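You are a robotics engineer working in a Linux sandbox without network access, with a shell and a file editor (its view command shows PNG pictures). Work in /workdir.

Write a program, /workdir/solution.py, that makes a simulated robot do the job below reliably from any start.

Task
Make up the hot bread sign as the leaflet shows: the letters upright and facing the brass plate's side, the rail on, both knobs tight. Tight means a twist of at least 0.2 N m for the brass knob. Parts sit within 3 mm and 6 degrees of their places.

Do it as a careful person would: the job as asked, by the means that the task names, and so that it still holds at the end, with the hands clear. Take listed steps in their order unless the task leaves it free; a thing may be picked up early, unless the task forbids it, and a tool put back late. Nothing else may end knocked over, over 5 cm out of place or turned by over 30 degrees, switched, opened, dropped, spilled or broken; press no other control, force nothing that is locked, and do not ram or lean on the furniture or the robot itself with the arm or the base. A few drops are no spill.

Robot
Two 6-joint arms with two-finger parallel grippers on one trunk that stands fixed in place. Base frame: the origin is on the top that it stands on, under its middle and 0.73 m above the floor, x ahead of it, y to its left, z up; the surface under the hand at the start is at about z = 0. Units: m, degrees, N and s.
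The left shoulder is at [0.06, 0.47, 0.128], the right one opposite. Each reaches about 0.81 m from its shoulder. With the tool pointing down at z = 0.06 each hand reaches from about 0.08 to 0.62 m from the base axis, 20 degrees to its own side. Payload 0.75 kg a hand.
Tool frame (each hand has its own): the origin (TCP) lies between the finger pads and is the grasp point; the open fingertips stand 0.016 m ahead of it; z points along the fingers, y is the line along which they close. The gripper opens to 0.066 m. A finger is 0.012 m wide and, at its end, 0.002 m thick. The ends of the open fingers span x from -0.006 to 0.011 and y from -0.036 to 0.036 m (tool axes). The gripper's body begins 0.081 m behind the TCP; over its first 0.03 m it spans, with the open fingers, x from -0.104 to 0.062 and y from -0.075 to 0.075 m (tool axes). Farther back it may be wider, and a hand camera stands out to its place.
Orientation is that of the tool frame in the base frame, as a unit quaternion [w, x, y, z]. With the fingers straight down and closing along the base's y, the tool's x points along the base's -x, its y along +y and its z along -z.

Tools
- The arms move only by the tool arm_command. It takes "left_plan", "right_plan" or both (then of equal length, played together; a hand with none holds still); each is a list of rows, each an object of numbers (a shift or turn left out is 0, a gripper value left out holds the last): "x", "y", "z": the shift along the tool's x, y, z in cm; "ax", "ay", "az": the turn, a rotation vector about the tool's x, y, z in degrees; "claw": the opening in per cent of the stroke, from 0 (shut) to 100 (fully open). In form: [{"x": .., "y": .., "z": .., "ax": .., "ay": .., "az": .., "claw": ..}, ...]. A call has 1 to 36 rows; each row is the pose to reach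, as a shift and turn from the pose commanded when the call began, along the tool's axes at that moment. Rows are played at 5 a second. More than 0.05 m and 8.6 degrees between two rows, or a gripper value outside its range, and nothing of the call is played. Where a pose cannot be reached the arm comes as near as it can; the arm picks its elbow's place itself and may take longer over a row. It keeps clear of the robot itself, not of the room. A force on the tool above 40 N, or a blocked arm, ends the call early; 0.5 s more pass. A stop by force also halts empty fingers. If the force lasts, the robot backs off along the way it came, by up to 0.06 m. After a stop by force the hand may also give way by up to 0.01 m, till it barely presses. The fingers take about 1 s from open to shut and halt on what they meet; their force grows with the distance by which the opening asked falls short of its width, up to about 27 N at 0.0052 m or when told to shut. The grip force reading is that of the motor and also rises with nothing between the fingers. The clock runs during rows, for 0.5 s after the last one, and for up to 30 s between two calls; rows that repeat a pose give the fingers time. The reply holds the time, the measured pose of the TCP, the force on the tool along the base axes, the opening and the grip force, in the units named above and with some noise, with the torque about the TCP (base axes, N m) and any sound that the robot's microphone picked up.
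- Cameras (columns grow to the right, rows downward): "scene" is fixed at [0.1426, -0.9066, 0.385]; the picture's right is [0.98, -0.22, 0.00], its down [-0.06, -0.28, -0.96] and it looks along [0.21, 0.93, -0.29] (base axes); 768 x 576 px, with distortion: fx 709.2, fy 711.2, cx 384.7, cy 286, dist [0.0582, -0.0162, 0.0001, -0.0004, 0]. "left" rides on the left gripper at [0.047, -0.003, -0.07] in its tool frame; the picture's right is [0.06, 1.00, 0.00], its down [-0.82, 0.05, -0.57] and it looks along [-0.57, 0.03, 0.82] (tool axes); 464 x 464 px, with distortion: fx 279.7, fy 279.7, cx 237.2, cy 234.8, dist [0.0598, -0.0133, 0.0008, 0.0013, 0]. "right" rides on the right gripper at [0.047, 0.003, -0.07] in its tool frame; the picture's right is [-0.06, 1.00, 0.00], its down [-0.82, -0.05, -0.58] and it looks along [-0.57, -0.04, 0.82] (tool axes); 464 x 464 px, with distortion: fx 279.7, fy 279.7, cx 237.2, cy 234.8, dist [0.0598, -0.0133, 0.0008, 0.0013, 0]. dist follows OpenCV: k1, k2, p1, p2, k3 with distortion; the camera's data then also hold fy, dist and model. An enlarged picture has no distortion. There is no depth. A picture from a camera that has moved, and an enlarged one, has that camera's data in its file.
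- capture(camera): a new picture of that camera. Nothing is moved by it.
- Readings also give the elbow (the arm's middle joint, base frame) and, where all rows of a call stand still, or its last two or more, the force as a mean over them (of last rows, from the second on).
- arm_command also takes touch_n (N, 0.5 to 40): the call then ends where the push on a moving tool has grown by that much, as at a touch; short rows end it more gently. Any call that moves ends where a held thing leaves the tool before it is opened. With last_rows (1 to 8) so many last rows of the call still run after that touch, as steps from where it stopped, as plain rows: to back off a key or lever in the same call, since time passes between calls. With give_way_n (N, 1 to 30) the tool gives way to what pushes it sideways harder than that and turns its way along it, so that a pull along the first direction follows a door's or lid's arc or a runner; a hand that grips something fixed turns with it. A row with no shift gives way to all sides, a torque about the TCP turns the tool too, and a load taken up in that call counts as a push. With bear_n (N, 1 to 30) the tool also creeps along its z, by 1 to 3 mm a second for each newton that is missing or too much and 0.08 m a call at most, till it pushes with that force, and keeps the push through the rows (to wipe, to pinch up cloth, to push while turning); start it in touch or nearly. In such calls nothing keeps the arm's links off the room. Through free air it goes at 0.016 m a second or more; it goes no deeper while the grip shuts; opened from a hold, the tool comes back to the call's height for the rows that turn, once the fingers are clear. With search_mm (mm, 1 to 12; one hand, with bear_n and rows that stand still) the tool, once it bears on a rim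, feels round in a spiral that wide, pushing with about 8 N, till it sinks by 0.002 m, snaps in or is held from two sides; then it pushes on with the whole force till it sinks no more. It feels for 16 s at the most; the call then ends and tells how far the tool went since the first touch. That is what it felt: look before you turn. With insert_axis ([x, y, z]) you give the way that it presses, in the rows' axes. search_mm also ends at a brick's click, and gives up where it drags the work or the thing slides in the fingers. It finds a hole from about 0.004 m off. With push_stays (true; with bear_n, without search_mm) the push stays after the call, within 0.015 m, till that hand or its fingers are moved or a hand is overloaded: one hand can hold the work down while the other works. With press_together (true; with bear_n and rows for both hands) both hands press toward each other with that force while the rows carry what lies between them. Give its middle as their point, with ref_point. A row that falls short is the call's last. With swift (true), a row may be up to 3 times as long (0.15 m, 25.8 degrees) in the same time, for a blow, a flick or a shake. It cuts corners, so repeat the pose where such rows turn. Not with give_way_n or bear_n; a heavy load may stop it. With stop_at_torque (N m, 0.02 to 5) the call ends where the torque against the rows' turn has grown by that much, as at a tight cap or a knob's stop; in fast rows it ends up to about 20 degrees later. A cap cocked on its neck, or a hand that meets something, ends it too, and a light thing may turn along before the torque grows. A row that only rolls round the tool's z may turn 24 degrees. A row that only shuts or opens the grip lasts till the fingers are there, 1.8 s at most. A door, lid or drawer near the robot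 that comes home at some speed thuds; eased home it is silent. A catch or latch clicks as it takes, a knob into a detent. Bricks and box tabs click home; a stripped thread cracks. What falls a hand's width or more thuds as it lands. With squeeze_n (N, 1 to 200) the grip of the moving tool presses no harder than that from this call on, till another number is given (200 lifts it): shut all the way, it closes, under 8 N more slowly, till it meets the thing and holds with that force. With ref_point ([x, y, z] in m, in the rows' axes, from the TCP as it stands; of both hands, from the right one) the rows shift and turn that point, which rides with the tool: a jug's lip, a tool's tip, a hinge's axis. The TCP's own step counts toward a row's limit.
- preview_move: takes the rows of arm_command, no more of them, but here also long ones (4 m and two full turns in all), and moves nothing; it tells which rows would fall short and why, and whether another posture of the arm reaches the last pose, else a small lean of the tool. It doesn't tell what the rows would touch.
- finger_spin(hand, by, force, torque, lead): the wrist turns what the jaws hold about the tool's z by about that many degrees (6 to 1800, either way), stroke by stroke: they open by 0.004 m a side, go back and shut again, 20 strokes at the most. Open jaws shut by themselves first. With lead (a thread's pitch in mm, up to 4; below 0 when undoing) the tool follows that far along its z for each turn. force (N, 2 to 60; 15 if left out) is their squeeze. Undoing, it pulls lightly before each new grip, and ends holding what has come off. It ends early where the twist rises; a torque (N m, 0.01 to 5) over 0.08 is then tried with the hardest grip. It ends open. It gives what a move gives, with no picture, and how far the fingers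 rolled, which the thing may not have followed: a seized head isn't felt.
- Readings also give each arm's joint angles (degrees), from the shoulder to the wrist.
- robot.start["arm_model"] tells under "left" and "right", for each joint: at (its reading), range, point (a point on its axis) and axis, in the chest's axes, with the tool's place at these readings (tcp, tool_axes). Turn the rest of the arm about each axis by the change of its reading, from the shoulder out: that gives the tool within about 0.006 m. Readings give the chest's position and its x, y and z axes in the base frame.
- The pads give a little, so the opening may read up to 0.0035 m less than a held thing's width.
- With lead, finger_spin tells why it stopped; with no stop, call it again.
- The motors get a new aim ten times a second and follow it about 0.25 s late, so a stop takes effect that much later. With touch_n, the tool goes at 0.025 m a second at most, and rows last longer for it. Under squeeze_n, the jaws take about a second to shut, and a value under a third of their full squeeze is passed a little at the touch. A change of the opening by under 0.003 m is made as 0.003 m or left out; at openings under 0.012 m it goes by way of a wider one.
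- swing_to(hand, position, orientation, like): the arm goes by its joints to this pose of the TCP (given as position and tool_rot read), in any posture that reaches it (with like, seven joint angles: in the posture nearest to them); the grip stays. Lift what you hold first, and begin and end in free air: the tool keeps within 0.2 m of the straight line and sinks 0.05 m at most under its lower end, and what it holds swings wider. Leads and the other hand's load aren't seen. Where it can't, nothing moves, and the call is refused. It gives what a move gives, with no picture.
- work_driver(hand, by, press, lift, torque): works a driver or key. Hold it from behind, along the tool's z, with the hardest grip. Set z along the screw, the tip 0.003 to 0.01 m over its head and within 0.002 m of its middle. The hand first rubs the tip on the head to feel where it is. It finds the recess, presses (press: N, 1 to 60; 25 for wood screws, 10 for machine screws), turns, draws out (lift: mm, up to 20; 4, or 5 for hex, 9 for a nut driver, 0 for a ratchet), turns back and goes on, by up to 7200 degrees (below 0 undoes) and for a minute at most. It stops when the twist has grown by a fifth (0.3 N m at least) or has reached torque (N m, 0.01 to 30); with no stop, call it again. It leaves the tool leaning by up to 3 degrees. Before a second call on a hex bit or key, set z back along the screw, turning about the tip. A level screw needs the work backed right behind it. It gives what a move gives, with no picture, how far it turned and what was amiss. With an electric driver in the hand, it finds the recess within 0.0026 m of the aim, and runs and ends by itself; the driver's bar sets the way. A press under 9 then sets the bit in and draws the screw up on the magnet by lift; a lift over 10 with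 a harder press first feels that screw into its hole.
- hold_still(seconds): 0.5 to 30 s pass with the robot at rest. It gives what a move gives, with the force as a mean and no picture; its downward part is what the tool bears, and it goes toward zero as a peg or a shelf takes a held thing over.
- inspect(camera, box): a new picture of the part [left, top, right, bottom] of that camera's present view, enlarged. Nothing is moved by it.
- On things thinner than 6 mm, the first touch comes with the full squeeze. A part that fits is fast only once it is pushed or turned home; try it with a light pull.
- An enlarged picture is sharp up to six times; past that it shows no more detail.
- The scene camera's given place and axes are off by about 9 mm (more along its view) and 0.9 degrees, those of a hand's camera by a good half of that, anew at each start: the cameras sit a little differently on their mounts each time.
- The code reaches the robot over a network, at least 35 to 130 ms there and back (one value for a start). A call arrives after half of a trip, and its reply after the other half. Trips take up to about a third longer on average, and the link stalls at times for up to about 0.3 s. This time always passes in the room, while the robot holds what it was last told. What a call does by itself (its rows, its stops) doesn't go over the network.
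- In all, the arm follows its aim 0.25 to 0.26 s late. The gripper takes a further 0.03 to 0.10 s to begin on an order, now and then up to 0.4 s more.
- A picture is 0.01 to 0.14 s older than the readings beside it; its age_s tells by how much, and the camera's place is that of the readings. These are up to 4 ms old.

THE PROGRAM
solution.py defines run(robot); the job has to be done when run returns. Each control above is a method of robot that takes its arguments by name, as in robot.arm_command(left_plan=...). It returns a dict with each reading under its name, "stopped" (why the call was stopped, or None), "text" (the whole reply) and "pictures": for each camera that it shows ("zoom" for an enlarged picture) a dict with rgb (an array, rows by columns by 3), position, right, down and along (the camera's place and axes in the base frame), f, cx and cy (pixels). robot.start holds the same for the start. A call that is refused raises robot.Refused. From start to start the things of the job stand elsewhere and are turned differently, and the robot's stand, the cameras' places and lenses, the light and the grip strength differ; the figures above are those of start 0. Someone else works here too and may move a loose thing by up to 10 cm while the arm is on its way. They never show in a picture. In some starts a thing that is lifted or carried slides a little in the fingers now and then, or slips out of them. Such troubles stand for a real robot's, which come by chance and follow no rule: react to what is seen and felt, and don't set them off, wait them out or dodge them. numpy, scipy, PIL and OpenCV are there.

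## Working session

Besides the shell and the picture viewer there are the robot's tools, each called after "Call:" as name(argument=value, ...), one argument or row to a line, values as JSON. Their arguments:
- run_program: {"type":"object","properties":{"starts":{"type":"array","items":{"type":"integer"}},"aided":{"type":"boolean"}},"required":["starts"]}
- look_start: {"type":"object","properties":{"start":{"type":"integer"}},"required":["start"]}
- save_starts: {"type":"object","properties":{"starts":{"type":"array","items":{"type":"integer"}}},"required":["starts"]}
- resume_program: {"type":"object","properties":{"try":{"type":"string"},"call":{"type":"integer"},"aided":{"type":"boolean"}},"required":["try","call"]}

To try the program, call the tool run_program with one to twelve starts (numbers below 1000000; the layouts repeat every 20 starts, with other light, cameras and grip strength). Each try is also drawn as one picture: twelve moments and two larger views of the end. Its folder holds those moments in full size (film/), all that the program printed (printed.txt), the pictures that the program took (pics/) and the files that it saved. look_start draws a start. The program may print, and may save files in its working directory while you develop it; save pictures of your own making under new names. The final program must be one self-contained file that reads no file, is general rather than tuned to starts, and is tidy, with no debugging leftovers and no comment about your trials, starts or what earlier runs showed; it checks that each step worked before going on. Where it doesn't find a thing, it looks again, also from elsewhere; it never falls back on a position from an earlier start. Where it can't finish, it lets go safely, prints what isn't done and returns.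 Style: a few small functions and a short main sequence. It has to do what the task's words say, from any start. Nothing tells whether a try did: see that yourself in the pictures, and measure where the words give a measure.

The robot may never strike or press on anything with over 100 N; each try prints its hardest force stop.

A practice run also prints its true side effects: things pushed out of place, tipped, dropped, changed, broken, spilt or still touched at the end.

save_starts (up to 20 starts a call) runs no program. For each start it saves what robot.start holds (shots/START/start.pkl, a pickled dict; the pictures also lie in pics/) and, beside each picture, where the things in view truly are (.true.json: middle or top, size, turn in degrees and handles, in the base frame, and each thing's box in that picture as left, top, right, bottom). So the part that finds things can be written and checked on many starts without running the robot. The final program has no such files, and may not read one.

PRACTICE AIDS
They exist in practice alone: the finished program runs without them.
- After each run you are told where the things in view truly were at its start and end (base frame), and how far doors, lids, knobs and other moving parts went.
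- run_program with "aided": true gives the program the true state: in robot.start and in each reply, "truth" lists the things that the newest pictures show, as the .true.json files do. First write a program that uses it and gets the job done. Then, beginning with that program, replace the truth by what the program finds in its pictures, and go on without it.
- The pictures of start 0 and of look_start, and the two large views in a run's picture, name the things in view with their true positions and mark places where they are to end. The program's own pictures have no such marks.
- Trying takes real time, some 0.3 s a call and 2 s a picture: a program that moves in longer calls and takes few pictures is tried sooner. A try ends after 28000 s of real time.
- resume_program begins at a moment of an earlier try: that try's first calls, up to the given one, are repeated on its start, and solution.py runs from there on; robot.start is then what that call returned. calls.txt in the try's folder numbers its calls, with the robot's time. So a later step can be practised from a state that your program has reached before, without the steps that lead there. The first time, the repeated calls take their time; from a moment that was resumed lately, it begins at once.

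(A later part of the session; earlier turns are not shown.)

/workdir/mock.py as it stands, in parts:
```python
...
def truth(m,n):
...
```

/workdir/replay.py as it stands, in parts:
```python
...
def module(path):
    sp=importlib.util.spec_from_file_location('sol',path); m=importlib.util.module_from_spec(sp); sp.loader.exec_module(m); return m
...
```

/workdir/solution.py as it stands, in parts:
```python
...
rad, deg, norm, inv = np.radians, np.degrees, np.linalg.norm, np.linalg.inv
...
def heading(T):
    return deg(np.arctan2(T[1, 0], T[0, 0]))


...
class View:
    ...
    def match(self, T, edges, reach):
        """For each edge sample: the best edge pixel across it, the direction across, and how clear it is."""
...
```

```bash
cd /workdir && cat src/dev.py src/log.py src/e12.py src/seed.py src/e7.py src/e8.py src/e10.py; cat mock.py; cat data.py; cat replay.py; cat mont.py crop.py ed.py
```

```text
# DEV ----------------------------------------------------------------
import os, sys
np.set_printoptions(precision=2, suppress=True, linewidth=200)
DEV = dict(robot=None, k=0, out='.', f=None, fits=[], reply=None)
def say(*a):
    if DEV['f'] is None: DEV['f'] = open(DEV['out'] + '/dev.txt', 'w')
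    print(DEV['robot'].n, ' '.join(' '.join(map(str, a)).split()).replace('[ ', '['), file=DEV['f'], flush=True)
def fmt(T): return f"{(T[:3, 3] * 1000).round(1)} {Rotation.from_matrix(T[:3, :3]).as_euler('xyz', True).round(1)}"
def force(arm): return DEV['reply'][arm.side + '_force']
def overlay(view, T, E, k=2):
    if not hasattr(view, 'img'):
        view.img = cv2.resize((255 * (view.rgb[:, :, ::-1] / 255).clip(0, 1) ** 0.7).astype(np.uint8), None, fx=k, fy=k, interpolation=cv2.INTER_CUBIC)
        cs = cv2.findContours(cv2.resize(view.clear, None, fx=k, fy=k), cv2.RETR_LIST, cv2.CHAIN_APPROX_SIMPLE)[0]
        cv2.drawContours(view.img, cs, -1, (255, 128, 0), 1)
    px = view.project(T, E[:, :3]); ok = view.shows(px)
    if ok.sum() > 1:
        h, n, w = view.match(T, E[ok], 2); good = (w > .3) & (norm(h - px[ok], axis=1) < 1.2)
        for (u, v), g in zip((px[ok] + 0.5) * k - 0.5, good): cv2.circle(view.img, (int(round(u)), int(round(v))), 1, (0, 255, 0) if g else (0, 0, 255), -1)
    cv2.imwrite(f"{DEV['out']}/f{getattr(view, 'n', DEV['robot'].n):03d}.jpg", view.img, [1, 80])
_measure = World.measure
def measure(self, view, model, outline, scatter=None):
    t = _time.time(); prior = model(); fit, accept = _measure(self, view, model, outline, scatter)
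    DEV['fits'].append(f"{fit.share:.2f}/{fit.count}")
    def acc():
        if DEV.get('quiet'): return accept()
        DEV['fits'].append('d' + fmt(inv(prior) @ twist(fit.x) @ prior)); accept(); overlay(view, model(), outline(model()))
    return fit, acc
World.measure = measure
_sees = World.sees
def sees(self, view, thing, *a, **k):
    DEV['fits'] = []; r = _sees(self, view, thing, *a, **k)
    if not r: T = inv(view.camera()) @ thing.pose(); overlay(view, T, self.outline(thing, T))
    say(view.arm.side[0], 'sees' if r else 'MISSES', thing.name, *DEV['fits'], '->', fmt(thing.place.value))
    return r
World.sees = sees
_call = Rig.call
def call(self, control, **k):
    r = DEV['reply'] = _call(self, control, **k)
    extra = {a: b for a, b in r.items() if not a.startswith(('left_', 'right_', 'chest', 'left joints', 'right joints')) and a not in ('t', 'text', 'pictures', 'truth', 'arm_model') and b is not None}
    if extra: say('REPLY', extra)
    return r
Rig.call = call
def _trouble(self, *a): Exception.__init__(self, *a); say('TROUBLE', *a)
Trouble.__init__ = _trouble
def calib(arm): say('calib', arm.side, deg(arm.offset.value), deg(arm.flex.value), fmt(arm.mount.value), 'play', fmt(arm.play.value))
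_follow = Rig.follow
def follow(self, *a, **k):
    try: _follow(self, *a, **k)
    except Trouble as e:
        if not (hasattr(type(DEV['robot']), 'replay') and str(e).endswith('None')): raise
Rig.follow = follow
_squared = squared_up
def squared_up(view, face, size):
    im = _squared(view, face, size); DEV['k'] += 1
    cv2.imwrite(f"{DEV['out']}/p{DEV['robot'].n:03d}_{DEV['k']:02d}_{size[0]}.png", im[..., ::-1]); return im
_recognise = recognise
def recognise(world, thing, place, views):
    DEV['fits'] = []; DEV['quiet'] = True; r = _recognise(world, thing, place, views); DEV['quiet'] = False
    if r and len(views) > 1:
        for v in views: T = inv(v.camera()) @ thing.pose(); overlay(v, T, world.outline(thing, T))
    say('recognise', thing.name, len(views), r, *DEV['fits'][:len(views) * len(thing.rests)][:16], fmt(thing.pose() if thing.known() else place)); return r
_look = World.look
def look(self, *a):
    v = _look(self, *a); v.n = DEV['robot'].n; return v
World.look = look
_run = run
def run(robot):
    DEV['robot'] = robot if hasattr(type(robot), 'replay') else Logged(robot)
    t = _time.time(); c = _time.process_time()
    try: _run(DEV['robot'])
    finally: say('END real', round(_time.time() - t), 'cpu', round(_time.process_time() - c))
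import pickle, time as _time
class Logged:
    def __init__(s, robot):
        s.r = robot; s.start = robot.start; s.Refused = robot.Refused; s.n = 0
        s.f = open('log.pkl', 'wb'); s.put('start', {}, robot.start)
    def put(s, name, kw, r):
        q = dict(r); q['pictures'] = {c: {k: (v if k != 'rgb' else cv2.imencode('.png', v)[1]) for k, v in p.items()} for c, p in r.get('pictures', {}).items()}
        pickle.dump((s.n, name, kw, q), s.f); s.f.flush()
    def note(s, name, **kw):
        pickle.dump((s.n, name, kw, {}), s.f); s.f.flush()
    def __getattr__(s, name):
        def call(**kw):
            s.n += 1
            r = getattr(s.r, name)(**kw)
            s.put(name, kw, r)
            return r
        return call
def run(robot):
    w = World(robot)
    find(w, [w.base])
    for arm in w.rig.arms: calibrate(w, arm); calib(arm)
    find(w, [w.leaflet, w.rail, w.rest, *w.racks, *w.knobs])
    for t in w.things[1:9]: say('FOUND', t.name, fmt(t.pose()) if t.known() else None)
    for t in (w.base, w.rail): orient(w, t); say('ORIENT', t.name, fmt(t.pose()))
    read_letters(w)
def seeded(robot):
    w = World(robot); rig = w.rig; seen = {}
    for arm in rig.arms: rig.sweep(arm, downward(220, 300 * SIDE[arm.side], 360, 0, 8))
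    for cam in ('left', 'right', 'scene'):
        for t in robot.capture(camera=cam)['truth']: seen[t['name'], round(t['centre'][0], 2), round(t['centre'][1], 2)] = t
    def get(name): return sorted([t for k, t in seen.items() if k[0] == name], key=lambda t: -t['centre'][1])
    def make(t, name, shape):
        th = Thing(name, shape); w.put(th, None, pose((*t['centre'][:2], t['foot_top_z'][0])) @ turn(z=t['yaw']), spread((3, 3, 0.1), (0.03, 0.03, 1))); return th
    base = make(get('sign base')[0], 'base', BASE)
    racks = [make(get(n)[0], 'rack', RACK) for n in ('letter q tile', 'letter p tile')]
    for r in racks: r.place.value = r.place.value @ shift(0, 30, -6)
    tiles = {}
    for r in racks:
        for k, s in enumerate(RACK_SEATS):
            tiles[r, k] = Thing(f'tile{k}', TILE); w.put(tiles[r, k], r, shift(*s))
    w.get, w.make = get, make
    return w, base, racks, tiles
def calibrate(w, arm, base):
    s = SIDE[arm.side]
    for T in (downward(180, 120 * s, 270, 0), downward(280, 240 * s, 200, -90 * s), downward(290, 80 * s, 150, -100 * s)):
        w.rig.sweep(arm, T); v = w.look(arm); w.sees(v, base)
    calib(arm); w.rig.sweep(arm, downward(300, 300 * s, 250, 0))
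def pick(w, grips, thing, opening):
    rig = w.rig; arms = list(grips); seen = thing.holder or thing
    for arm, G in grips.items():
        arm.grip = Unknown(inv(G)); rig.sweep(arm, shift(z=100) @ thing.pose(), opening=opening * MM); w.sees(w.look(arm), seen)
    rig.move(arms, shift(z=30) @ thing.pose())
    for arm in arms: w.sees(w.look(arm), seen)
    rig.settle(arms, thing.pose(), (1, 1, 1.5)); say('grasp err', [arm.miss(thing.pose()) for arm in arms])
    rig.stay(arms, opening=0); say('width', [arm.width for arm in arms])
    T = thing.pose(); w.belief.fix(thing.place)
    for arm in arms:
        arm.load, arm.grip = thing, Unknown(pose((inv(arm.pose()) @ T @ grips[arm])[:3, 3] * (1, 0, 1)) @ inv(grips[arm])); thing.holder, thing.place = arm, arm.grip; w.doubt(thing, spread((1, .6, 1), (1, 1.5, .7)))
    rig.lift(arms, 25, 5, push=(0, 0, 0)); rig.lift(arms, 90)
def drop(w, arms, thing, holder, place, opening):
    w.rig.stay(arms, opening=opening * MM)
    for arm in arms: w.belief.fix(arm.grip); arm.load, arm.grip = None, Unknown(np.eye(4))
    w.put(thing, holder, place, spread((1, 1, 3), 1))
    w.rig.lift(arms, 40)
    for arm in arms: w.sees(w.look(arm), thing)
def run(robot):
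    w, base, racks, tiles = seeded(robot); rig = w.rig; arms = rig.arms
    rail = w.make(w.get('sign rail')[0], 'rail', RAIL); knobs = [w.make(t, 'knob', KNOB) for t in w.get('brass knob')]
    for arm in arms: calibrate(w, arm, base)
    pick(w, {arm: downward(-152 * SIDE[arm.side], 0, 18.5, 90 - 90 * SIDE[arm.side]) for arm in arms}, rail, 44)
    def both(arms, part, T):
        for arm in arms:
            v = w.look(arm); w.sees(v, base); w.doubt(part, spread(.3, .5)); w.sees(v, part); say('miss', arm.miss(T()))
    T = lambda: base.pose() @ shift(z=POST_TIP)
    rig.move(arms, T() @ shift(0, 25, 35)); rig.move(arms, T() @ shift(0, 25, 6)); both(arms, rail, T)
    for off in ((0, 0), (0, 0), (0, 0.7), (0, 1.2), (0, -2), (1.2, 0), (0, 0)):
        rig.settle(arms, T() @ shift(*off, 3), (.7, .7, 1.5)); both(arms, rail, T)
        rig.settle(arms, T() @ shift(*off, 2), (.4, .4, 1.5)); say('HOVER', off, [arm.miss(T()) for arm in arms])
        for z in (-1, -7):
            rig.move(arms, T() @ shift(*off, z), 1.5, push=(0, 0, 0)); say('DOWN', z, [(arm.miss(T()), force(arm)) for arm in arms])
        rig.lift(arms, 9, 3, push=(0, 0, 0)); w.doubt(base, spread((.5, .5, 0), (0, 0, .2)))
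    for k in range(5):
        rig.settle(arms, T() @ shift(z=2), (.4, .4, 1.5)); rig.move(arms, T() @ shift(z=-6), 1.5, push=(0, 0, 0))
        if max(arm.miss(T())[2] for arm in arms) < -3.5: break
    rig.move(arms, T() @ shift(z=-29), 3, push=(0, 0, 0)); say('HOME', [(arm.miss(T()), force(arm)) for arm in arms])
    drop(w, arms, rail, base, shift(z=POST_SHOULDER), 44)
    for arm, knob in zip(arms, knobs):
        s = SIDE[arm.side]; knob.place.value[:3, :3] = np.eye(3); w.doubt(knob, spread((3, 3, 0), 0))
        pick(w, {arm: downward(0, 0, 21, -90 * s)}, knob, 44)
        T = lambda: base.pose() @ shift(-s * POST_X, 0, POST_TIP) @ turn(z=90 + 40 * s)
        rig.sweep(arm, T() @ shift(z=40)); rig.move([arm], T() @ shift(z=12)); both([arm], knob, T)
        for off in ((0, 0), (0.7, 0), (1.4, 0), (0, 0)):
            rig.settle([arm], T() @ shift(*off, 4), (.7, .7, 1.5)); both([arm], knob, T)
            rig.settle([arm], T() @ shift(*off, 2), (.4, .4, 1.5)); say('HOVER', off, arm.miss(T()))
            for z in (-1, -7):
                rig.move([arm], T() @ shift(*off, z), 1.5, push=(0, 0, 0)); say('DOWN', z, arm.miss(T()), force(arm))
        for k in range(6):
            r = rig.call(robot.finger_spin, hand=arm.side, by=1080, lead=1.0, torque=0.3); say(r['text'][:700] if k == 0 else '', arm.miss(T()), deg(arm.q[5]), arm.width)
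            rig.anchor([arm]); w.look(arm)
            if r['stopped']: break
        drop(w, [arm], knob, base, shift(-s * POST_X, 0, 85.5), 44)
def run(robot):
    w, base, racks, tiles = seeded(robot); rig = w.rig
    arm = rig.arms[0]; A = [arm]; calibrate(w, arm, base)
    tile = tiles[racks[0], 4]; pick(w, {arm: downward(0, 0, 50, 0) @ shift(x=-3)}, tile, 26)
    T = lambda: base.pose() @ shift(SLOT_X[2], 0, BASE_TOP)
    rig.sweep(arm, T() @ shift(z=100))
    def see():
        rig.move(A, T() @ shift(0, 0, 5)); w.doubt(tile, spread((.3, .2, .5), (1, 1, .3))); w.doubt(base, spread((.5, .5, 0), (0, 0, .2)))
        v = w.look(arm); w.sees(v, base); w.sees(v, tile)
    for off in [(0, y) for y in (3, 2, 1.5, 1, .5, 0, -.5, -1, -1.5, -2)] + [(x, 0) for x in (2.5, 1.5, 1, -1, -1.5, -2.5)]:
        see(); rig.settle(A, T() @ shift(*off, 2), (.5, .4, 1.5), 3)
        rig.move(A, T() @ shift(*off, -4.5), 1.5, push=(0, 0, 0)); say('PROBE', off, arm.miss(T()), force(arm)); rig.lift(A, 7, 4, push=(0, 0, 0))
    for off in ((1.2, 1.2), (-1.2, 1.2), (0, -1.5), (2, 0), (-2, -2)):
        see(); rig.settle(A, T() @ shift(*off, 1.5), (.7, .7, 1.5), 3); say('FROM', arm.miss(T()))
        r = rig.call(robot.arm_command, left_plan=[{}] * 3, bear_n=6, search_mm=4); say('SEARCH', r['t'], arm.miss(T()), force(arm))
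        rig.anchor(A); rig.lift(A, 3 - arm.miss(T())[2], 4, push=(0, 0, 0))
    see()
def run(robot):
    w = World(robot); rig = w.rig; arm = rig.arms[1]; A = [arm]
    def roll(to, step, **k):
        n = int(abs(to - deg(arm.q[5])) / step) + 1
        rig.follow({arm: list(np.linspace(np.r_[q0[:5], arm.q[5]], np.r_[q0[:5], rad(to)], n + 1))[1:]}, **k)
    def tq(): return round(float(np.array(DEV['reply']['right_wrist_torque']) @ forward('right', arm.q)[:3, 2]), 3)
    def log(n):
        r = DEV['reply']; say(n, r['t'], deg(arm.q[5]).round(1), 'lag', deg(inverse('right', arm.aim)[5] - arm.q[5]).round(2), tq(), r['right_position'], force(arm), arm.width, r['right_grasp_force'], [(t['centre'], t['yaw']) for t in r['truth'] if t['name'] == 'sign base' or t['name'] == 'brass knob' and t['centre'][1] < 0])
    log('start'); q0 = arm.q.copy()
    rig.stay(A, opening=0.038); roll(-150, 22, push=(0, 0, 0)); rig.stay(A, opening=0)
    roll(-100, 8, push=(0, 0, 0)); log('stroke')
    try:
        for a in np.arange(-96, 10, 4):
            roll(a, 1, push=(0, 0, 0)); log('tight')
    except Trouble: log('stop')
    rig.stay(A, opening=0.038); log('open')
"""kinematic stand-in: perfect arms, blank pictures; vision is replaced by the truth"""
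import sys,glob,json,os,pickle,time
from replay import *
def layout(n):
    seen={}
    L=[]
    for f in glob.glob(f'shots/{n}/pics/*.true.json'):
        j=json.load(open(f)); L+=j if isinstance(j,list) else j.get('things',[])
    if not os.path.exists('/tmp/truth.pkl'):
        pickle.dump({d:[t for e in load(d) for t in e[3].get('truth',[])] for d in glob.glob('runs/016_*')},open('/tmp/truth.pkl','wb'))
    for d,ts in pickle.load(open('/tmp/truth.pkl','rb')).items():
        if int(d.split('start')[1])%20==n: L+=ts
    for t in L: seen[t['name'],round(t['centre'][0],2),round(t['centre'][1],2)]=t
    return lambda name: sorted([t for k,t in seen.items() if k[0]==name],key=lambda t:-t['centre'][1])
class Mock:
    replay=True
    class Refused(Exception): pass
    def __init__(s,m):
        s.m=m; s.T={k:m.downward(300,400*v,250,0) for k,v in m.SIDE.items()}; s.w=dict(left=.066,right=.066); s.n=0; s.t=0; s.start=s.reply(); s.hook=lambda side:None; s.shut=lambda side:0; s.rolled=0
    def reply(s):
        r=dict(stopped=None,t=s.t)
        for k,T in s.T.items():
            x,y,z,w=s.m.Rotation.from_matrix(T[:3,:3]).as_quat()
            r.update({k+'_position':T[:3,3].tolist(),k+'_tool_rot':[w,x,y,z],k+'_width':s.w[k],k+'_force':[0,0,0],k+'_wrist_torque':[0,0,.3*(getattr(s,'rolled',0)%60>50)]})
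        return r
    def swing_to(s,**k): s.n+=1; return s.reply()
    def arm_command(s,**k):
        m=s.m; s.n+=1; T0=dict(s.T); n=max(len(k.get(a+'_plan',[])) for a in s.T); assert 0<n<=36; s.t+=.6+.2*n
        for i in range(n):
            for a in s.T:
                if a+'_plan' in k:
                    r=k[a+'_plan'][i]; json.dumps(r); s.rolled+=list(r)==['az'] and r['az']>0
                    s.T[a]=T0[a]@m.pose([r.get(c,0)/100 for c in 'xyz'],m.rad([r.get('a'+c,0) for c in 'xyz']))
                    if 'claw' in r: s.w[a]=r['claw']*.00066 or s.shut(a)
                    s.hook(a)
        return s.reply()
    def capture(s,camera,name=None):
        s.n+=1; m=s.m; C=s.T[camera]@m.pose((.047,0,-.07),np.array([[0,1,0],[-.82,0,-.572],[-.572,0,.82]]).T)
        return dict(pictures={name or camera:dict(rgb=np.full((464,464,3),128,np.uint8),position=C[:3,3],right=C[:3,0],down=C[:3,1],along=C[:3,2],f=280,cx=232,cy=232)})
    def inspect(s,camera,box): json.dumps(box); return s.capture(camera,'zoom')
def truth(m,n):
    g=layout(n); P=lambda t,z=None:m.pose((*t['centre'][:2],t['foot_top_z'][0] if z is None else z))@m.turn(z=t['yaw'])
    t=g('sign rail')[0]
    T={'base':[P(g('sign base')[0])],'rail':[P(t,t['centre'][2])@m.turn(x=-t['tilt'])@m.shift(z=-8)],'rail rest':[P(t) for t in g('rail rest')],'leaflet':[P(t)@m.shift(y=-96) for t in g('leaflet')],
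      'knob':[P(t) for t in g('brass knob')],'letter rack':[P(g(k)[0])@m.shift(0,30,-6) for k in('letter q tile','letter p tile')]}
    if os.path.exists('found.pkl'):
        for k,v in pickle.load(open('found.pkl','rb')).get(n,{}).items():
            if len(v)>len(T[k]): T[k]=v
    return T
def simulate(n,change=None):
    m=module('solution.py'); R=Mock(m); T=truth(m,n); W=[]; out=f'/tmp/mock{n}'; shutil.rmtree(out,ignore_errors=True); os.makedirs(out); m.DEV.update(out=out)
    if change: change(m,T)
    m.Arm.lead=lambda s,q:np.zeros(6); init=m.World.__init__
    def winit(s,r): init(s,r); W.append(s)
    m.World.__init__=winit; m.World.sees=lambda *a,**k:True
    def spot(w,view,th):
        if T[th.name]: w.put(th,None,T[th.name].pop(0),m.spread(1,1))
    m.spot=spot; _orient=m.orient
    def orient(w,th):
        P=th.pose(); type(th).marked=lambda s,rgb:2; _orient(w,th); w.put(th,None,P,m.spread(1,1))
    m.orient=orient; _cu=m.close_up
    def cu(w,th,*a):
        v=_cu(w,th,*a); m.say('closeup',th.name,v and m.fmt(v.arm.pose())); return v
    m.close_up=cu; it=iter('EQATNFUPROEÃ'*9)
    def likeness(rgb):
        c=next(it); return np.array([c==l for l in m.WORD])*1.
    m.letter_likeness=likeness
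    worst={}
    def hook(side):
        if not W: return
        w=W[0]; arm=w.rig.arms[side=='right']; q=m.inverse(side,R.T[side])
        if (q<m.LIMITS[0]-.12).any() or (q>m.LIMITS[1]+.07).any(): worst['LIMIT']=(m.deg(q).round(),R.n)
        obs={t:P for t,P in w.poses().items() if not isinstance(t.holder,m.Arm)}
        o=m.Thing(); os_='left' if side=='right' else 'right'; o.name='other hand'; o.shape=m.hand_shape(round(R.w[os_],3)); obs[o]=R.T[os_]
        for t,P in obs.items():
            for nm,sh,Q in [('hand',m.hand_shape(round(R.w[side],3)),R.T[side])]+([('load',arm.load.shape,R.T[side]@arm.grip.value)] if arm.load else []):
                c=m.clearance(sh,Q,{t:P})*1000
                if c<(12 if t.name in('leaflet','robot') or t is o and nm=='hand' else -1.5) and c<worst.get(nm+'-'+t.name,(99,))[0] and not(nm=='load' and t.name in('base','letter rack')): worst[nm+'-'+t.name]=(round(c),R.n)
    R.hook=hook
    def shut(side):
        arm=W[0].rig.arms[side=='right']; p=min(W[0].poses(),key=lambda t:m.norm(t.pose()-arm.tip())); return m.span(p,{side:m.inv(arm.grip.value)})
    R.shut=shut; t=time.time(); m.run(R); return f"{n} calls {R.n} t {R.t:.0f} cpu {time.time()-t:.0f} {worst}"
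if __name__=='__main__':
    import multiprocessing as mp
    cv2.setNumThreads(1)
    for r in mp.Pool(2).imap(simulate,[int(a) for a in sys.argv[1:]] or range(20)): print(r)
import sys,glob,json
from replay import *
def truths(d):
    seen={}
    n=int(d.rstrip('/').split('start')[1])%20
    L=[t for e in load(d) for t in e[3].get('truth',[])]
    for t in L: seen[t['name'],round(t['centre'][0],2),round(t['centre'][1],2)]=t
    return lambda name: sorted([t for k,t in seen.items() if k[0]==name],key=lambda t:-t['centre'][1])
def views(m,d):
    """yields world, view for each capture of a survey run"""
    os.makedirs('/tmp/rp',exist_ok=True)
    R=Replay(d); m.DEV.update(out='/tmp/rp',f=None,robot=R); w=m.World(R); yield w,None
    for i,e in enumerate(R.L):
        if 'left_width' in e[3]:
            for a in w.rig.arms: a.read(e[3])
        elif e[1]=='capture':
            R.i=i-1; yield w,w.look(w.rig.arms[e[2]['camera']=='right'])
import sys,os,shutil,importlib.util
from util import *
class Done(BaseException): pass
class Replay:
    replay=True
    class Refused(Exception): pass
    def __init__(s,d,last=10**9):
        s.L=[e for e in load(d) if e[3]]; s.i=0; s.n=0; s.start=s.get(0); s.last=last
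    def get(s,i):
        e=s.L[i]; r=dict(e[3]); r['pictures']={c:pic(e,c) for c in r['pictures']}; s.n=e[0]; return r
    def note(s,*a,**k): pass
    def __getattr__(s,name):
        def call(**kw):
            if s.i+1>=len(s.L) or s.n>=s.last: raise Done
            if name in('capture','inspect'):
                s.i+=1
                while s.L[s.i][1]!=name:
                    s.i+=1
                    if s.i>=len(s.L): raise Done
                if s.L[s.i][2]['camera']!=kw['camera']: print('diverged at',s.n); raise Done
            elif s.L[s.i+1][1]==name: s.i+=1
            else: return s.get(max(i for i in range(s.i+1) if 'left_width' in s.L[i][3]))
            return s.get(s.i)
        return call
def module(path):
    sp=importlib.util.spec_from_file_location('sol',path); m=importlib.util.module_from_spec(sp); sp.loader.exec_module(m); return m
def go(m,d,last=10**9,out='/tmp/rp'):
    shutil.rmtree(out,ignore_errors=True); os.makedirs(out); m.DEV.update(out=out,f=None,k=0)
    try: m.run(Replay(d,last))
    except Done: pass
if __name__=='__main__':
    go(module('/workdir/solution.py'),sys.argv[1],int(sys.argv[2]) if len(sys.argv)>2 else 10**9)
import sys,cv2,numpy as np
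def mont(files,out,cols,scale=1.0,label=True):
    ims=[cv2.imread(f) if isinstance(f,str) else f for f in files]
    h=max(i.shape[0] for i in ims); w=max(i.shape[1] for i in ims)
    rows=(len(ims)+cols-1)//cols
    M=np.zeros((rows*h,cols*w,3),np.uint8)
    for k,i in enumerate(ims):
        r,c=divmod(k,cols); M[r*h:r*h+i.shape[0],c*w:c*w+i.shape[1]]=i
        if label and isinstance(files[k],str): cv2.putText(M,files[k].split('/')[-1][:-4],(c*w+4,r*h+int(14/scale)),0,0.45/scale,(0,255,255),1+(scale<0.7))
    if scale!=1: M=cv2.resize(M,None,fx=scale,fy=scale,interpolation=cv2.INTER_AREA if scale<1 else cv2.INTER_CUBIC)
    cv2.imwrite(out,M)
if __name__=='__main__':
    mont(sys.argv[3:],'/workdir/pics/m.png',int(sys.argv[1]),float(sys.argv[2]))
import sys,cv2,numpy as np
from mont import mont
# crop.py dir size name:cx,cy (in 0..1)
d=sys.argv[1]; h=int(sys.argv[2]); ims=[]
for a in sys.argv[3:]:
    n,c=a.split(':'); im=cv2.imread(f'{d}/f{int(n):03d}.jpg'); x,y=[int(np.clip(float(v)*928,h,928-h)) for v in c.split(',')]
    i=cv2.resize(im[y-h:y+h,x-h:x+h],(480,480),interpolation=cv2.INTER_CUBIC); cv2.putText(i,n,(4,16),0,.6,(0,255,255),1); ims.append(i)
mont(ims,'pics/m.png',3)
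def sub(f,a,b,c=1):
    f='/workdir/src/'+f if '/' not in f else f
    s=open(f).read(); assert a in s,(f,a); open(f,'w').write(s.replace(a,b,c))
```

```bash
cd /workdir && ls runs; ls runs/017_start60 runs/017_start62; cat runs/017_start60/dev.txt | head -100
```

```text
002_start1
003_start0
004_start0
005_start0
006_start0
007_start0
008_start20
008_start22
009_start0
010_start0
011_start0
012_start0
013_start0
014_start0
015_start0
016_start41
016_start43
016_start44
016_start45
016_start46
016_start49
016_start50
016_start51
016_start52
016_start54
016_start56
016_start57
017_start60
017_start62
017_start67
017_start68
017_start70
017_start73
017_start74
017_start75
017_start78
017_start79
017_start90
017_start94
runs/017_start60:
calls.txt
dev.txt
f005.jpg
f007.jpg
f009.jpg
f011.jpg
f013.jpg
f016.jpg
f018.jpg
f020.jpg
f023.jpg
f026.jpg
f028.jpg
f030.jpg
f033.jpg
f035.jpg
f037.jpg
f039.jpg
f046.jpg
f048.jpg
f050.jpg
f052.jpg
f056.jpg
f059.jpg
f062.jpg
f066.jpg
film
film.png
log.pkl
p053_01_170.png
p057_02_170.png
p060_03_100.png
p063_04_32.png
p063_05_32.png
p063_06_32.png
p063_07_32.png
p063_08_32.png
p063_09_32.png
p067_10_32.png
p067_11_32.png
p067_12_32.png
p067_13_32.png
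p067_14_32.png
p067_15_32.png
pics
printed.txt
solution.py

runs/017_start62:
calls.txt
dev.txt
f005.jpg
f007.jpg
f009.jpg
f011.jpg
f013.jpg
f016.jpg
f018.jpg
f020.jpg
f023.jpg
f025.jpg
f027.jpg
f029.jpg
f031.jpg
f033.jpg
f044.jpg
f046.jpg
f048.jpg
f050.jpg
f080.jpg
f084.jpg
f087.jpg
f090.jpg
f094.jpg
film
film.png
log.pkl
p081_01_170.png
p085_02_170.png
p088_03_100.png
p091_04_32.png
p091_05_32.png
p091_06_32.png
p091_07_32.png
p091_08_32.png
p091_09_32.png
p095_10_32.png
p095_11_32.png
p095_12_32.png
p095_13_32.png
p095_14_32.png
p095_15_32.png
pics
printed.txt
solution.py
5 recognise base 1 True 0.91/462 0.97/462 [320. 4. 0.] [0. 0. 102.]
7 recognise base 2 True 0.91/462 0.82/513 0.97/462 0.88/513 [284.8 -3.9 -0. ] [0. -0. -84.2]
9 l sees base 0.96/510 d[0.3 1.5 0.6] [0.1 -0.2 0.2] -> [286.2 -2.8 -0. ] [0. -0. -84.]
11 l sees base 0.92/516 d[0.4 1.1 -0.2] [0.2 0.3 -0.1] -> [285.5 -3.8 -0. ] [0. -0. -84.3]
13 l sees base 0.78/308 0.79/307 d[-1.3 1.4 -0.7] [0.2 0.3 0.2] -> [283.2 -4.6 -0. ] [0. 0. -84.6]
13 calib left [0.52 -0.79 -0.2 -2.99 1.34 5.97] [0. -0. 0.1 0.09 0.38 0. ] [2.8 -1.8 -2.9] [-0.1 0.4 -0. ] play [-0.2 0.1 0. ] [-0. -0.1 0.1]
16 r sees base 0.97/514 d[0.9 -6. -5.7] [-2.2 -0.1 2. ] -> [290.4 -1.8 -0. ] [0. 0. -83.7]
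18 r sees base 0.90/553 d[-1.8 1.3 0.6] [-0. 0.2 -0. ] -> [292.6 -1.2 -0. ] [0. 0. -83.4]
20 r sees base 0.91/301 d[-0.7 -0.2 0.6] [-0.1 0.1 -0. ] -> [293.2 -0.8 -0. ] [0. 0. -83.3]
20 calib right [0.83 0.38 -0.58 -2.39 -0.52 1.24] [0. 0.02 -0.04 -0.06 0.01 0. ] [-3.9 0.3 4.1] [0.3 -0.1 -0.1] play [0.1 0.1 0.1] [-0. 0. -0.]
23 recognise leaflet 1 True 0.41/128 0.68/424 [652. -88. 0.] [0. 0. 96.6]
26 recognise leaflet 2 True 0.41/128 0.42/50 0.68/424 0.81/327 [549.1 -39.9 0.1] [-0. -0. -85.]
26 recognise rail 1 True 0.74/224 0.66/218 0.77/214 [440. -4. 0.] [0. 0. 91.5]
28 recognise rail 2 True 0.74/224 0.47/239 0.66/218 0.62/235 0.77/214 0.90/248 [433.7 -1.6 17.9] [-0. -0. 92.1]
28 recognise rail rest 1 True 0.81/94 [432. -4. 0.] [0. 0. 92.4]
30 recognise rail rest 2 True 0.81/94 0.93/143 [434.9 -2.7 -0. ] [0. 0. 91.9]
30 recognise letter rack 1 False 0.35/219 0.60/219 0.31/223 0.91/218 [280. 328. 0.] [0. 0. 25.7]
30 recognise letter rack 1 False 0.21/379 0.15/382 0.16/427 0.14/364 [404. -32. 0.] [0. 0. 60.]
30 recognise letter rack 1 False 0.18/393 0.15/380 0.16/436 0.12/389 [408. 32. 0.] [0. 0. 60.]
30 recognise letter rack 1 False 0.35/219 0.60/219 0.31/223 0.91/218 [280. 328. 0.] [0. 0. 25.7]
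30 recognise letter rack 1 False 0.21/379 0.15/382 0.16/427 0.14/364 [404. -32. 0.] [0. 0. 60.]
30 recognise letter rack 1 False 0.18/393 0.15/380 0.16/436 0.12/389 [408. 32. 0.] [0. 0. 60.]
30 recognise knob 1 False 0.00/0 [300. 200. 0.] [0. 0. 0.]
30 recognise knob 1 False 0.00/0 [300. 200. 0.] [0. 0. 0.]
33 recognise letter rack 1 False 0.23/244 0.21/201 0.21/258 0.22/192 [176. 664. 0.] [0. 0. 0.]
33 recognise letter rack 1 True 0.63/476 0.27/475 0.91/470 0.28/472 [276. 340. 0.] [0. 0. 111.4]
35 recognise letter rack 2 True 0.63/476 0.62/471 0.27/475 0.24/482 0.91/470 0.95/473 0.28/472 0.23/477 [272.8 340.1 -0. ] [0. -0. -66.3]
35 recognise letter rack 1 False 0.22/244 0.21/203 0.21/260 0.18/233 [176. 664. 0.] [0. 0. 0.]
35 recognise letter rack 1 False 0.13/457 0.17/406 0.16/447 0.15/454 [668. 672. 0.] [0. 0. 0.]
35 recognise letter rack 1 False 0.17/427 0.23/422 0.16/433 0.17/445 [512. 664. 0.] [0. 0. 8.6]
35 recognise knob 1 False 0.00/0 [288. 160. 0.] [0. 0. 0.]
35 recognise knob 1 False 0.00/0 [288. 160. 0.] [0. 0. 0.]
37 recognise letter rack 1 False 0.15/299 0.11/346 0.14/282 0.09/375 [496. 664. 0.] [0. 0. 171.4]
37 recognise knob 1 True 0.91/69 [512. 212. 0.] [0. 0. 0.]
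39 recognise knob 2 True 0.91/69 0.75/68 [511.5 213. 0. ] [0. -0. 1.5]
41 recognise letter rack 1 False 0.15/416 0.13/425 0.13/426 0.11/421 [424. 52. 0.] [0. 0. 111.4]
41 recognise letter rack 1 False 0.18/381 0.15/374 0.16/401 0.14/389 [412. -28. 0.] [0. 0. 60.]
41 recognise knob 1 False 0.46/45 [320. -264. 0.] [0. 0. 0.]
44 recognise letter rack 1 False 0.31/287 0.41/296 0.32/261 0.47/310 [268. -324. 0.] [0. 0. 0.]
44 recognise letter rack 1 False 0.18/398 0.21/397 0.18/418 0.20/402 [412. 24. 0.] [0. 0. 60.]
44 recognise letter rack 1 False 0.19/397 0.14/387 0.16/430 0.16/405 [408. -44. 0.] [0. 0. 60.]
44 recognise knob 1 False 0.57/30 [352. -204. 0.] [0. 0. 0.]
46 recognise letter rack 1 True 0.60/486 0.26/471 0.98/480 0.23/463 [264. -344. 0.] [0. 0. 94.3]
48 recognise letter rack 2 True 0.60/486 0.50/473 0.26/471 0.19/477 0.98/480 0.81/473 0.23/463 0.25/475 [262.4 -346.6 0. ] [-0. 0. -84.6]
48 recognise knob 1 True 0.97/71 [520. -388. 0.] [0. 0. 0.]
50 recognise knob 2 True 0.97/72 1.00/62 [523.3 -386.9 -0. ] [0. -0. -2.1]
50 FOUND base [291.6 -1.2 -0.1] [0. 0. -83.6]
50 FOUND rail [434.1 -2.5 17.9] [-0. -0. 92.1]
50 FOUND rail rest [435.2 -3.9 -0. ] [0. 0. 91.9]
50 FOUND leaflet [549.2 -40.7 0.2] [-0. -0. -84.9]
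50 FOUND letter rack [273.5 340. -0. ] [0. -0. -66.3]
50 FOUND letter rack [262.7 -346.6 0. ] [-0. 0. -84.6]
50 FOUND knob [511.7 213.3 0. ] [0. -0. 1.5]
50 FOUND knob [523.3 -386.9 -0. ] [0. -0. -2.1]
52 r sees base 0.98/400 d[-0.3 0.2 0. ] [-0. -0. 0.1] -> [291.7 -1. -0.1] [0. 0. -83.6]
56 l sees base 0.93/511 d[0.4 0.6 1.3] [0.2 -0.2 0. ] -> [291.6 -0.9 -0.1] [0. 0. -83.6]
57 ORIENT base [291.6 -0.9 -0.1] [0. 0. -83.6]
59 l sees rail 0.71/256 0.77/260 d[-0.4 -4.8 1.8] [-0.5 0.1 0. ] -> [436. -1.4 17.9] [-0. -0. 92.]
60 ORIENT rail [436. -1.4 17.9] [-0. -0. 92.]
62 l sees letter rack 0.83/459 0.83/459 d[-1.9 0.9 -0. ] [0.1 0. 0.2] -> [273.3 340.9 0. ] [0. -0. -66.3]
66 r sees letter rack 0.91/457 d[-0.4 0.9 1.6] [0.2 0.1 0. ] -> [263.7 -346.1 0. ] [0. 0. -84.6]
67 END real 125 cpu 15
```

```bash
cd /workdir && export OMP_NUM_THREADS=1 OPENBLAS_NUM_THREADS=1 && cat > t_eval.py <<'E'
import re,glob,sys
from mock import *
m=module('solution.py')
for d in sorted(glob.glob(sys.argv[1])):
    n=int(d.split('start')[1])%20; T=truth(m,n); out=[]
    for l in open(d+'/dev.txt'):
        r=re.match(r'\d+ (FOUND|ORIENT) ([a-z ]+?) (None|\[(.*?)\] \[(.*?)\])',l)
        if r:
            if r[3]=='None': out.append(f'{r[2]}:NONE'); continue
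            p=np.array(r[4].split(),float); e=np.array(r[5].split(),float)
            if not T[r[2]]: out.append(f'{r[2]}:?'); continue
            P=min(T[r[2]],key=lambda P:np.linalg.norm(P[:3,3]*1000-p))
            out.append(f"{r[1][0]}{r[2][-4:]}:{np.linalg.norm(P[:3,3]*1000-p):.0f}/{(e[2]-m.heading(P)+180)%360-180:.0f}"+(f'/r{e[0]:.0f}z{p[2]:.0f}' if r[2]=='rail' else ''))
    print(d[-2:],n,*out)
E
python3 t_eval.py 'runs/017_*'; grep -h "TROUBLE\|MISSES\|REPLY" runs/017_*/dev.txt | head -20
```

```text
60 0 Fbase:1/0 Frail:4/-179/r-0z18 rail rest:? leaflet:? Frack:4/1 Frack:3/0 Fknob:2/166 Fknob:3/121 Obase:1/0 Orail:3/-179/r-0z18
62 2 Fbase:2/0 Frail:2/-180/r0z18 Frest:2/-180 leaflet:NONE Frack:2/0 Frack:2/-0 Fknob:3/-88 Fknob:2/-95 Obase:2/0 Orail:2/-179/r0z18
67 7 Fbase:4/-0 Frail:5/180/r0z18 Frest:5/180 leaflet:? Frack:3/-0 Frack:3/-0 Fknob:6/-153 Fknob:3/-15 Obase:4/-0 Orail:5/180/r-0z18
68 8 Fbase:5/-0 Frail:4/180/r-0z18 Frest:4/-180 leaflet:? Frack:4/0 Frack:3/0 Fknob:6/104 Fknob:5/-130 Obase:5/-0 Orail:5/-180/r-0z18
70 10 Fbase:4/0 Frail:4/-180/r90z13 Frest:3/180 Fflet:5/-0 Frack:3/0 Frack:5/0 Fknob:4/138 Fknob:6/-150 Obase:4/0 Orail:12/-180/r-90z13
73 13 Fbase:4/0 Frail:6/180/r-0z18 Frest:5/180 leaflet:? Frack:4/0 Frack:4/0 Fknob:5/154 Fknob:7/38 Obase:3/0 Orail:5/180/r-0z18
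74 14 Fbase:9/-0 Frail:20/-180/r0z-0 rail rest:? leaflet:? Frack:11/-0 Frack:7/0 Fknob:10/91 Fknob:13/-126 Obase:9/-0 Orail:19/-180/r0z-0
75 15 Fbase:6/-0 Frail:160/176/r0z18 rail rest:? leaflet:? Frack:6/-0 Frack:8/0 Fknob:6/0 Fknob:8/40 Obase:5/-0 Orail:167/176/r0z18
78 18 Fbase:5/-0 Frail:5/180/r-0z0 Frest:6/-180 leaflet:NONE Frack:4/0 Frack:3/0 Fknob:5/7 Fknob:6/-4 Obase:5/-0 Orail:5/-180/r-0z0
79 19 Fbase:2/-1 Frail:4/179/r0z-0 Frest:3/179 leaflet:? Frack:1/-0 Frack:9/-1 Fknob:1/-171 Fknob:7/146 Obase:2/-1 Orail:3/179/r0z-0
90 10 Fbase:4/0 Frail:179/-180/r0z18 Frest:3/180 Fflet:5/-0 Frack:3/0 Frack:4/0 Fknob:4/138 Fknob:5/-148 Obase:4/0 Orail:180/-180/r0z18
94 14 Fbase:11/-0 Frail:20/-180/r0z0 rail rest:? leaflet:NONE Frack:11/-0 Frack:9/0 Fknob:13/91 Fknob:13/-134 Obase:11/-0 Orail:20/180/r0z0
```

```bash
cd /workdir && for s in 62 78 94; do echo == $s; grep "leaflet" runs/017_start$s/dev.txt | cut -c1-150 | head -20; done; for s in 75 90 70 74; do echo == $s; grep " rail [0-9\[]\|rail rest" runs/017_start$s/dev.txt | cut -c1-170 | head -14; done
```

```text
== 62
23 recognise leaflet 1 True 0.45/128 0.85/354 [644. 8. 0.] [0. 0. 92.2]
23 recognise leaflet 1 False 0.22/291 0.14/277 [184. 56. 0.] [0. 0. 74.6]
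23 recognise leaflet 1 False 0.34/66 0.26/298 [460. 52. 0.] [0. 0. 96.6]
37 recognise leaflet 1 True 0.33/113 0.86/368 [644. 4. 0.] [0. 0. 92.2]
42 recognise leaflet 1 False 0.37/86 0.52/424 [648. 16. 0.] [0. 0. 92.2]
42 recognise leaflet 1 False 0.20/128 0.13/434 [668. 184. 0.] [0. 0. 70.2]
42 recognise leaflet 1 False 0.15/72 0.18/368 [460. 8. 0.] [0. 0. 101.]
52 recognise leaflet 1 False 0.30/95 0.49/414 [648. 20. 0.] [0. 0. 92.2]
55 recognise leaflet 1 False 0.21/119 0.18/275 [180. 156. 0.] [0. 0. 74.6]
57 recognise leaflet 1 False 0.20/245 0.18/261 [260. 88. 0.] [0. 0. 74.6]
59 recognise leaflet 1 False 0.16/287 0.17/341 [296. 204. 0.] [0. 0. 74.6]
59 recognise leaflet 1 False 0.19/300 0.21/311 [408. 220. 0.] [0. 0. 92.2]
59 recognise leaflet 1 False 0.16/325 0.10/389 [336. 364. 0.] [0. 0. 79.]
61 recognise leaflet 1 True 0.42/128 0.73/398 [648. 0. 0.] [0. 0. 96.6]
61 recognise leaflet 1 False 0.16/244 0.16/300 [396. 172. 0.] [0. 0. 92.2]
65 recognise leaflet 1 False 0.25/51 0.17/249 [164. 60. 0.] [0. 0. 74.6]
65 recognise leaflet 1 False 0.13/172 0.37/292 [756. -144. 0.] [0. 0. 162.4]
68 recognise leaflet 1 False 0.19/393 0.24/371 [200. 576. 0.] [0. 0. 83.4]
68 recognise leaflet 1 False 0.15/355 0.29/60 [252. 272. 0.] [0. 0. 0.]
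68 recognise leaflet 1 False 0.18/333 0.33/107 [324. 700. 0.] [0. 0. 0.]
== 78
23 recognise leaflet 1 True 0.45/128 0.75/375 [600. -12. 0.] [0. 0. 92.2]
23 recognise leaflet 1 False 0.48/69 0.23/308 [424. 48. 0.] [0. 0. 96.6]
23 recognise leaflet 1 False 0.15/434 0.17/128 [716. -152. 0.] [0. 0. 171.2]
43 recognise leaflet 1 True 0.25/126 0.77/383 [596. -20. 0.] [0. 0. 92.2]
43 recognise leaflet 1 False 0.18/143 0.23/126 [272. 76. 0.] [0. 0. 92.2]
46 recognise leaflet 1 True 0.68/75 0.72/424 [600. -12. 0.] [0. 0. 92.2]
46 recognise leaflet 1 False 0.57/90 0.14/426 [612. 140. 0.] [0. 0. 74.6]
46 recognise leaflet 1 False 0.49/58 0.19/359 [424. -8. 0.] [0. 0. 96.6]
54 recognise leaflet 1 True 0.35/80 0.72/391 [596. -8. 0.] [0. 0. 92.2]
54 recognise leaflet 1 False 0.21/434 0.22/434 [684. 36. 0.] [0. 0. 35.1]
54 recognise leaflet 1 False 0.27/61 0.16/314 [464. -36. 0.] [0. 0. 96.6]
59 recognise leaflet 1 False 0.30/101 0.53/232 [596. -36. 0.] [0. 0. 96.6]
59 recognise leaflet 1 False 0.19/313 0.17/251 [272. 68. 0.] [0. 0. 92.2]
59 recognise leaflet 1 False 0.19/375 0.14/420 [296. -104. 0.] [0. 0. 101.]
61 recognise leaflet 1 False 0.22/231 0.20/303 [308. 188. 0.] [0. 0. 92.2]
63 recognise leaflet 1 False 0.37/128 0.59/434 [592. -20. 0.] [0. 0. 92.2]
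67 recognise leaflet 1 False 0.26/69 0.72/157 [596. -36. 0.] [0. 0. 101.]
70 recognise leaflet 1 False 0.15/345 0.29/61 [256. 300. 0.] [0. 0. 0.]
70 recognise leaflet 1 False 0.22/317 0.21/282 [260. 120. 0.] [0. 0. 65.9]
70 recognise leaflet 1 False 0.23/392 0.24/358 [172. 588. 0.] [0. 0. 87.8]
== 94
25 recognise leaflet 1 False 0.32/105 0.58/424 [624. -136. 0.] [0. 0. 87.8]
25 recognise leaflet 1 False 0.55/91 0.14/361 [444. -32. 0.] [0. 0. 92.2]
43 recognise leaflet 1 False 0.31/85 0.51/407 [620. -140. 0.] [0. 0. 87.8]
43 recognise leaflet 1 False 0.19/220 0.30/177 [292. 60. 0.] [0. 0. 87.8]
46 recognise leaflet 1 False 0.31/47 0.63/304 [620. -124. 0.] [0. 0. 87.8]
52 recognise leaflet 1 False 0.21/78 0.47/155 [616. -136. 0.] [0. 0. 87.8]
52 recognise leaflet 1 False 0.14/409 0.15/407 [700. -188. 0.] [0. 0. 35.1]
54 recognise leaflet 1 False 0.30/79 0.60/331 [620. -128. 0.] [0. 0. 87.8]
54 recognise leaflet 1 False 0.31/95 0.34/371 [632. -28. 0.] [0. 0. 79.]
57 recognise leaflet 1 False 0.21/113 0.10/342 [232. -72. 0.] [0. 0. 92.2]
59 recognise leaflet 1 False 0.29/87 0.37/267 [620. -164. 0.] [0. 0. 92.2]
59 recognise leaflet 1 False 0.17/359 0.15/288 [288. 56. 0.] [0. 0. 87.8]
59 recognise leaflet 1 False 0.12/434 0.14/120 [692. -320. 0.] [0. 0. 136.1]
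61 recognise leaflet 1 False 0.18/250 0.20/323 [328. 172. 0.] [0. 0. 87.8]
61 recognise leaflet 1 False 0.15/308 0.15/377 [332. 316. 0.] [0. 0. 87.8]
63 recognise leaflet 1 False 0.39/128 0.36/419 [616. -148. 0.] [0. 0. 87.8]
67 recognise leaflet 1 False 0.30/79 0.56/243 [628. -156. 0.] [0. 0. 92.2]
67 recognise leaflet 1 False 0.15/431 0.17/124 [724. -296. 0.] [0. 0. 162.4]
70 recognise leaflet 1 False 0.21/335 0.58/72 [348. 700. 0.] [0. 0. 0.]
70 recognise leaflet 1 False 0.25/262 0.15/326 [244. 84. 0.] [0. 0. 74.6]
== 75
26 recognise rail 1 True 0.00/0 0.00/0 0.76/95 [240. 0. 0.] [0. 0. 85.4]
28 recognise rail 2 True 0.00/0 0.00/0 0.00/0 0.00/0 0.76/95 0.79/112 [249.8 0.3 18. ] [0. 0. 85.5]
28 recognise rail rest 1 True 0.66/154 [404. -32. 0.] [0. 0. 87.6]
30 recognise rail rest 2 True 0.66/154 0.84/164 [410.4 -34.6 -0. ] [-0. 0. 90.1]
50 FOUND rail [249.4 0.2 18. ] [0. 0. 85.5]
50 FOUND rail rest [410.1 -34.7 -0. ] [-0. 0. 90.1]
60 r sees rail 0.11/135 0.82/125 d[-8.7 8.5 0.2] [0. -0. -0.] -> [239.8 -8.7 18. ] [0. -0. 85.5]
61 ORIENT rail [239.8 -8.7 18. ] [0. -0. 85.5]
== 90
23 recognise rail 1 True 0.00/0 0.00/0 0.80/145 [232. 88. 0.] [0. 0. 85.4]
25 recognise rail 2 True 0.00/0 0.00/0 0.00/0 0.00/0 0.80/145 0.85/113 [229.3 86.1 18. ] [0. 0. 85.4]
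25 recognise rail rest 1 True 0.85/179 [344. 68. 0.] [0. 0. 92.4]
27 recognise rail rest 2 True 0.84/179 0.88/165 [342.8 67.2 -0. ] [0. -0. 90.9]
76 FOUND rail [229.7 85.7 18. ] [0. 0. 85.2]
76 FOUND rail rest [343.3 66.8 -0. ] [0. -0. 90.7]
85 l sees rail 0.82/128 0.83/136 d[-0.1 1.8 -0.8] [0.2 -0. 0.1] -> [228.8 85.4 17.9] [0. 0. 85.3]
86 ORIENT rail [228.8 85.4 17.9] [0. 0. 85.3]
== 70
23 recognise rail 1 True 0.91/211 0.95/208 0.90/202 [408. 56. 0.] [0. 0. 85.4]
25 recognise rail 2 True 0.91/211 0.42/260 0.95/208 0.94/253 0.90/202 0.48/255 [403.9 58.5 13. ] [90. 0. 85.2]
25 recognise rail rest 1 True 0.85/179 [344. 68. 0.] [0. 0. 92.4]
27 recognise rail rest 2 True 0.85/179 0.89/165 [343.7 68.2 -0. ] [0. -0. 90.8]
76 FOUND rail [403.4 57.9 13. ] [90. -0. 85.]
76 FOUND rail rest [342.9 67.7 -0.1] [0. -0. 90.6]
85 l sees rail 1.00/159 d[0.5 -0.2 -0.2] [0. 0. 0.] -> [403.3 58. 13. ] [90. -0. 85.]
86 ORIENT rail [419.3 56.6 13. ] [-90. -0. 85.]
== 74
25 recognise rail 1 True 0.93/212 0.94/211 0.92/204 [508. 48. 0.] [0. 0. 88.5]
27 recognise rail 2 True 0.93/212 0.96/235 0.94/211 0.65/224 0.92/204 0.85/226 [519.6 45.4 -0. ] [0. 0. 89.1]
27 recognise rail rest 1 True 0.87/166 [444. -52. 0.] [0. 0. 87.6]
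29 recognise rail rest 2 True 0.87/166 0.90/164 [445. -54.8 -0. ] [0. -0. 89.7]
52 FOUND rail [520.3 44.3 -0. ] [0. 0. 89.1]
52 FOUND rail rest [443.9 -55.3 -0. ] [0. -0. 89.6]
61 l sees rail 0.95/260 d[-0.9 1. -0.1] [0. 0. -0.1] -> [519.5 43.7 -0. ] [0. 0. 89.]
62 ORIENT rail [519.5 43.7 -0. ] [0. 0. 89.]
```

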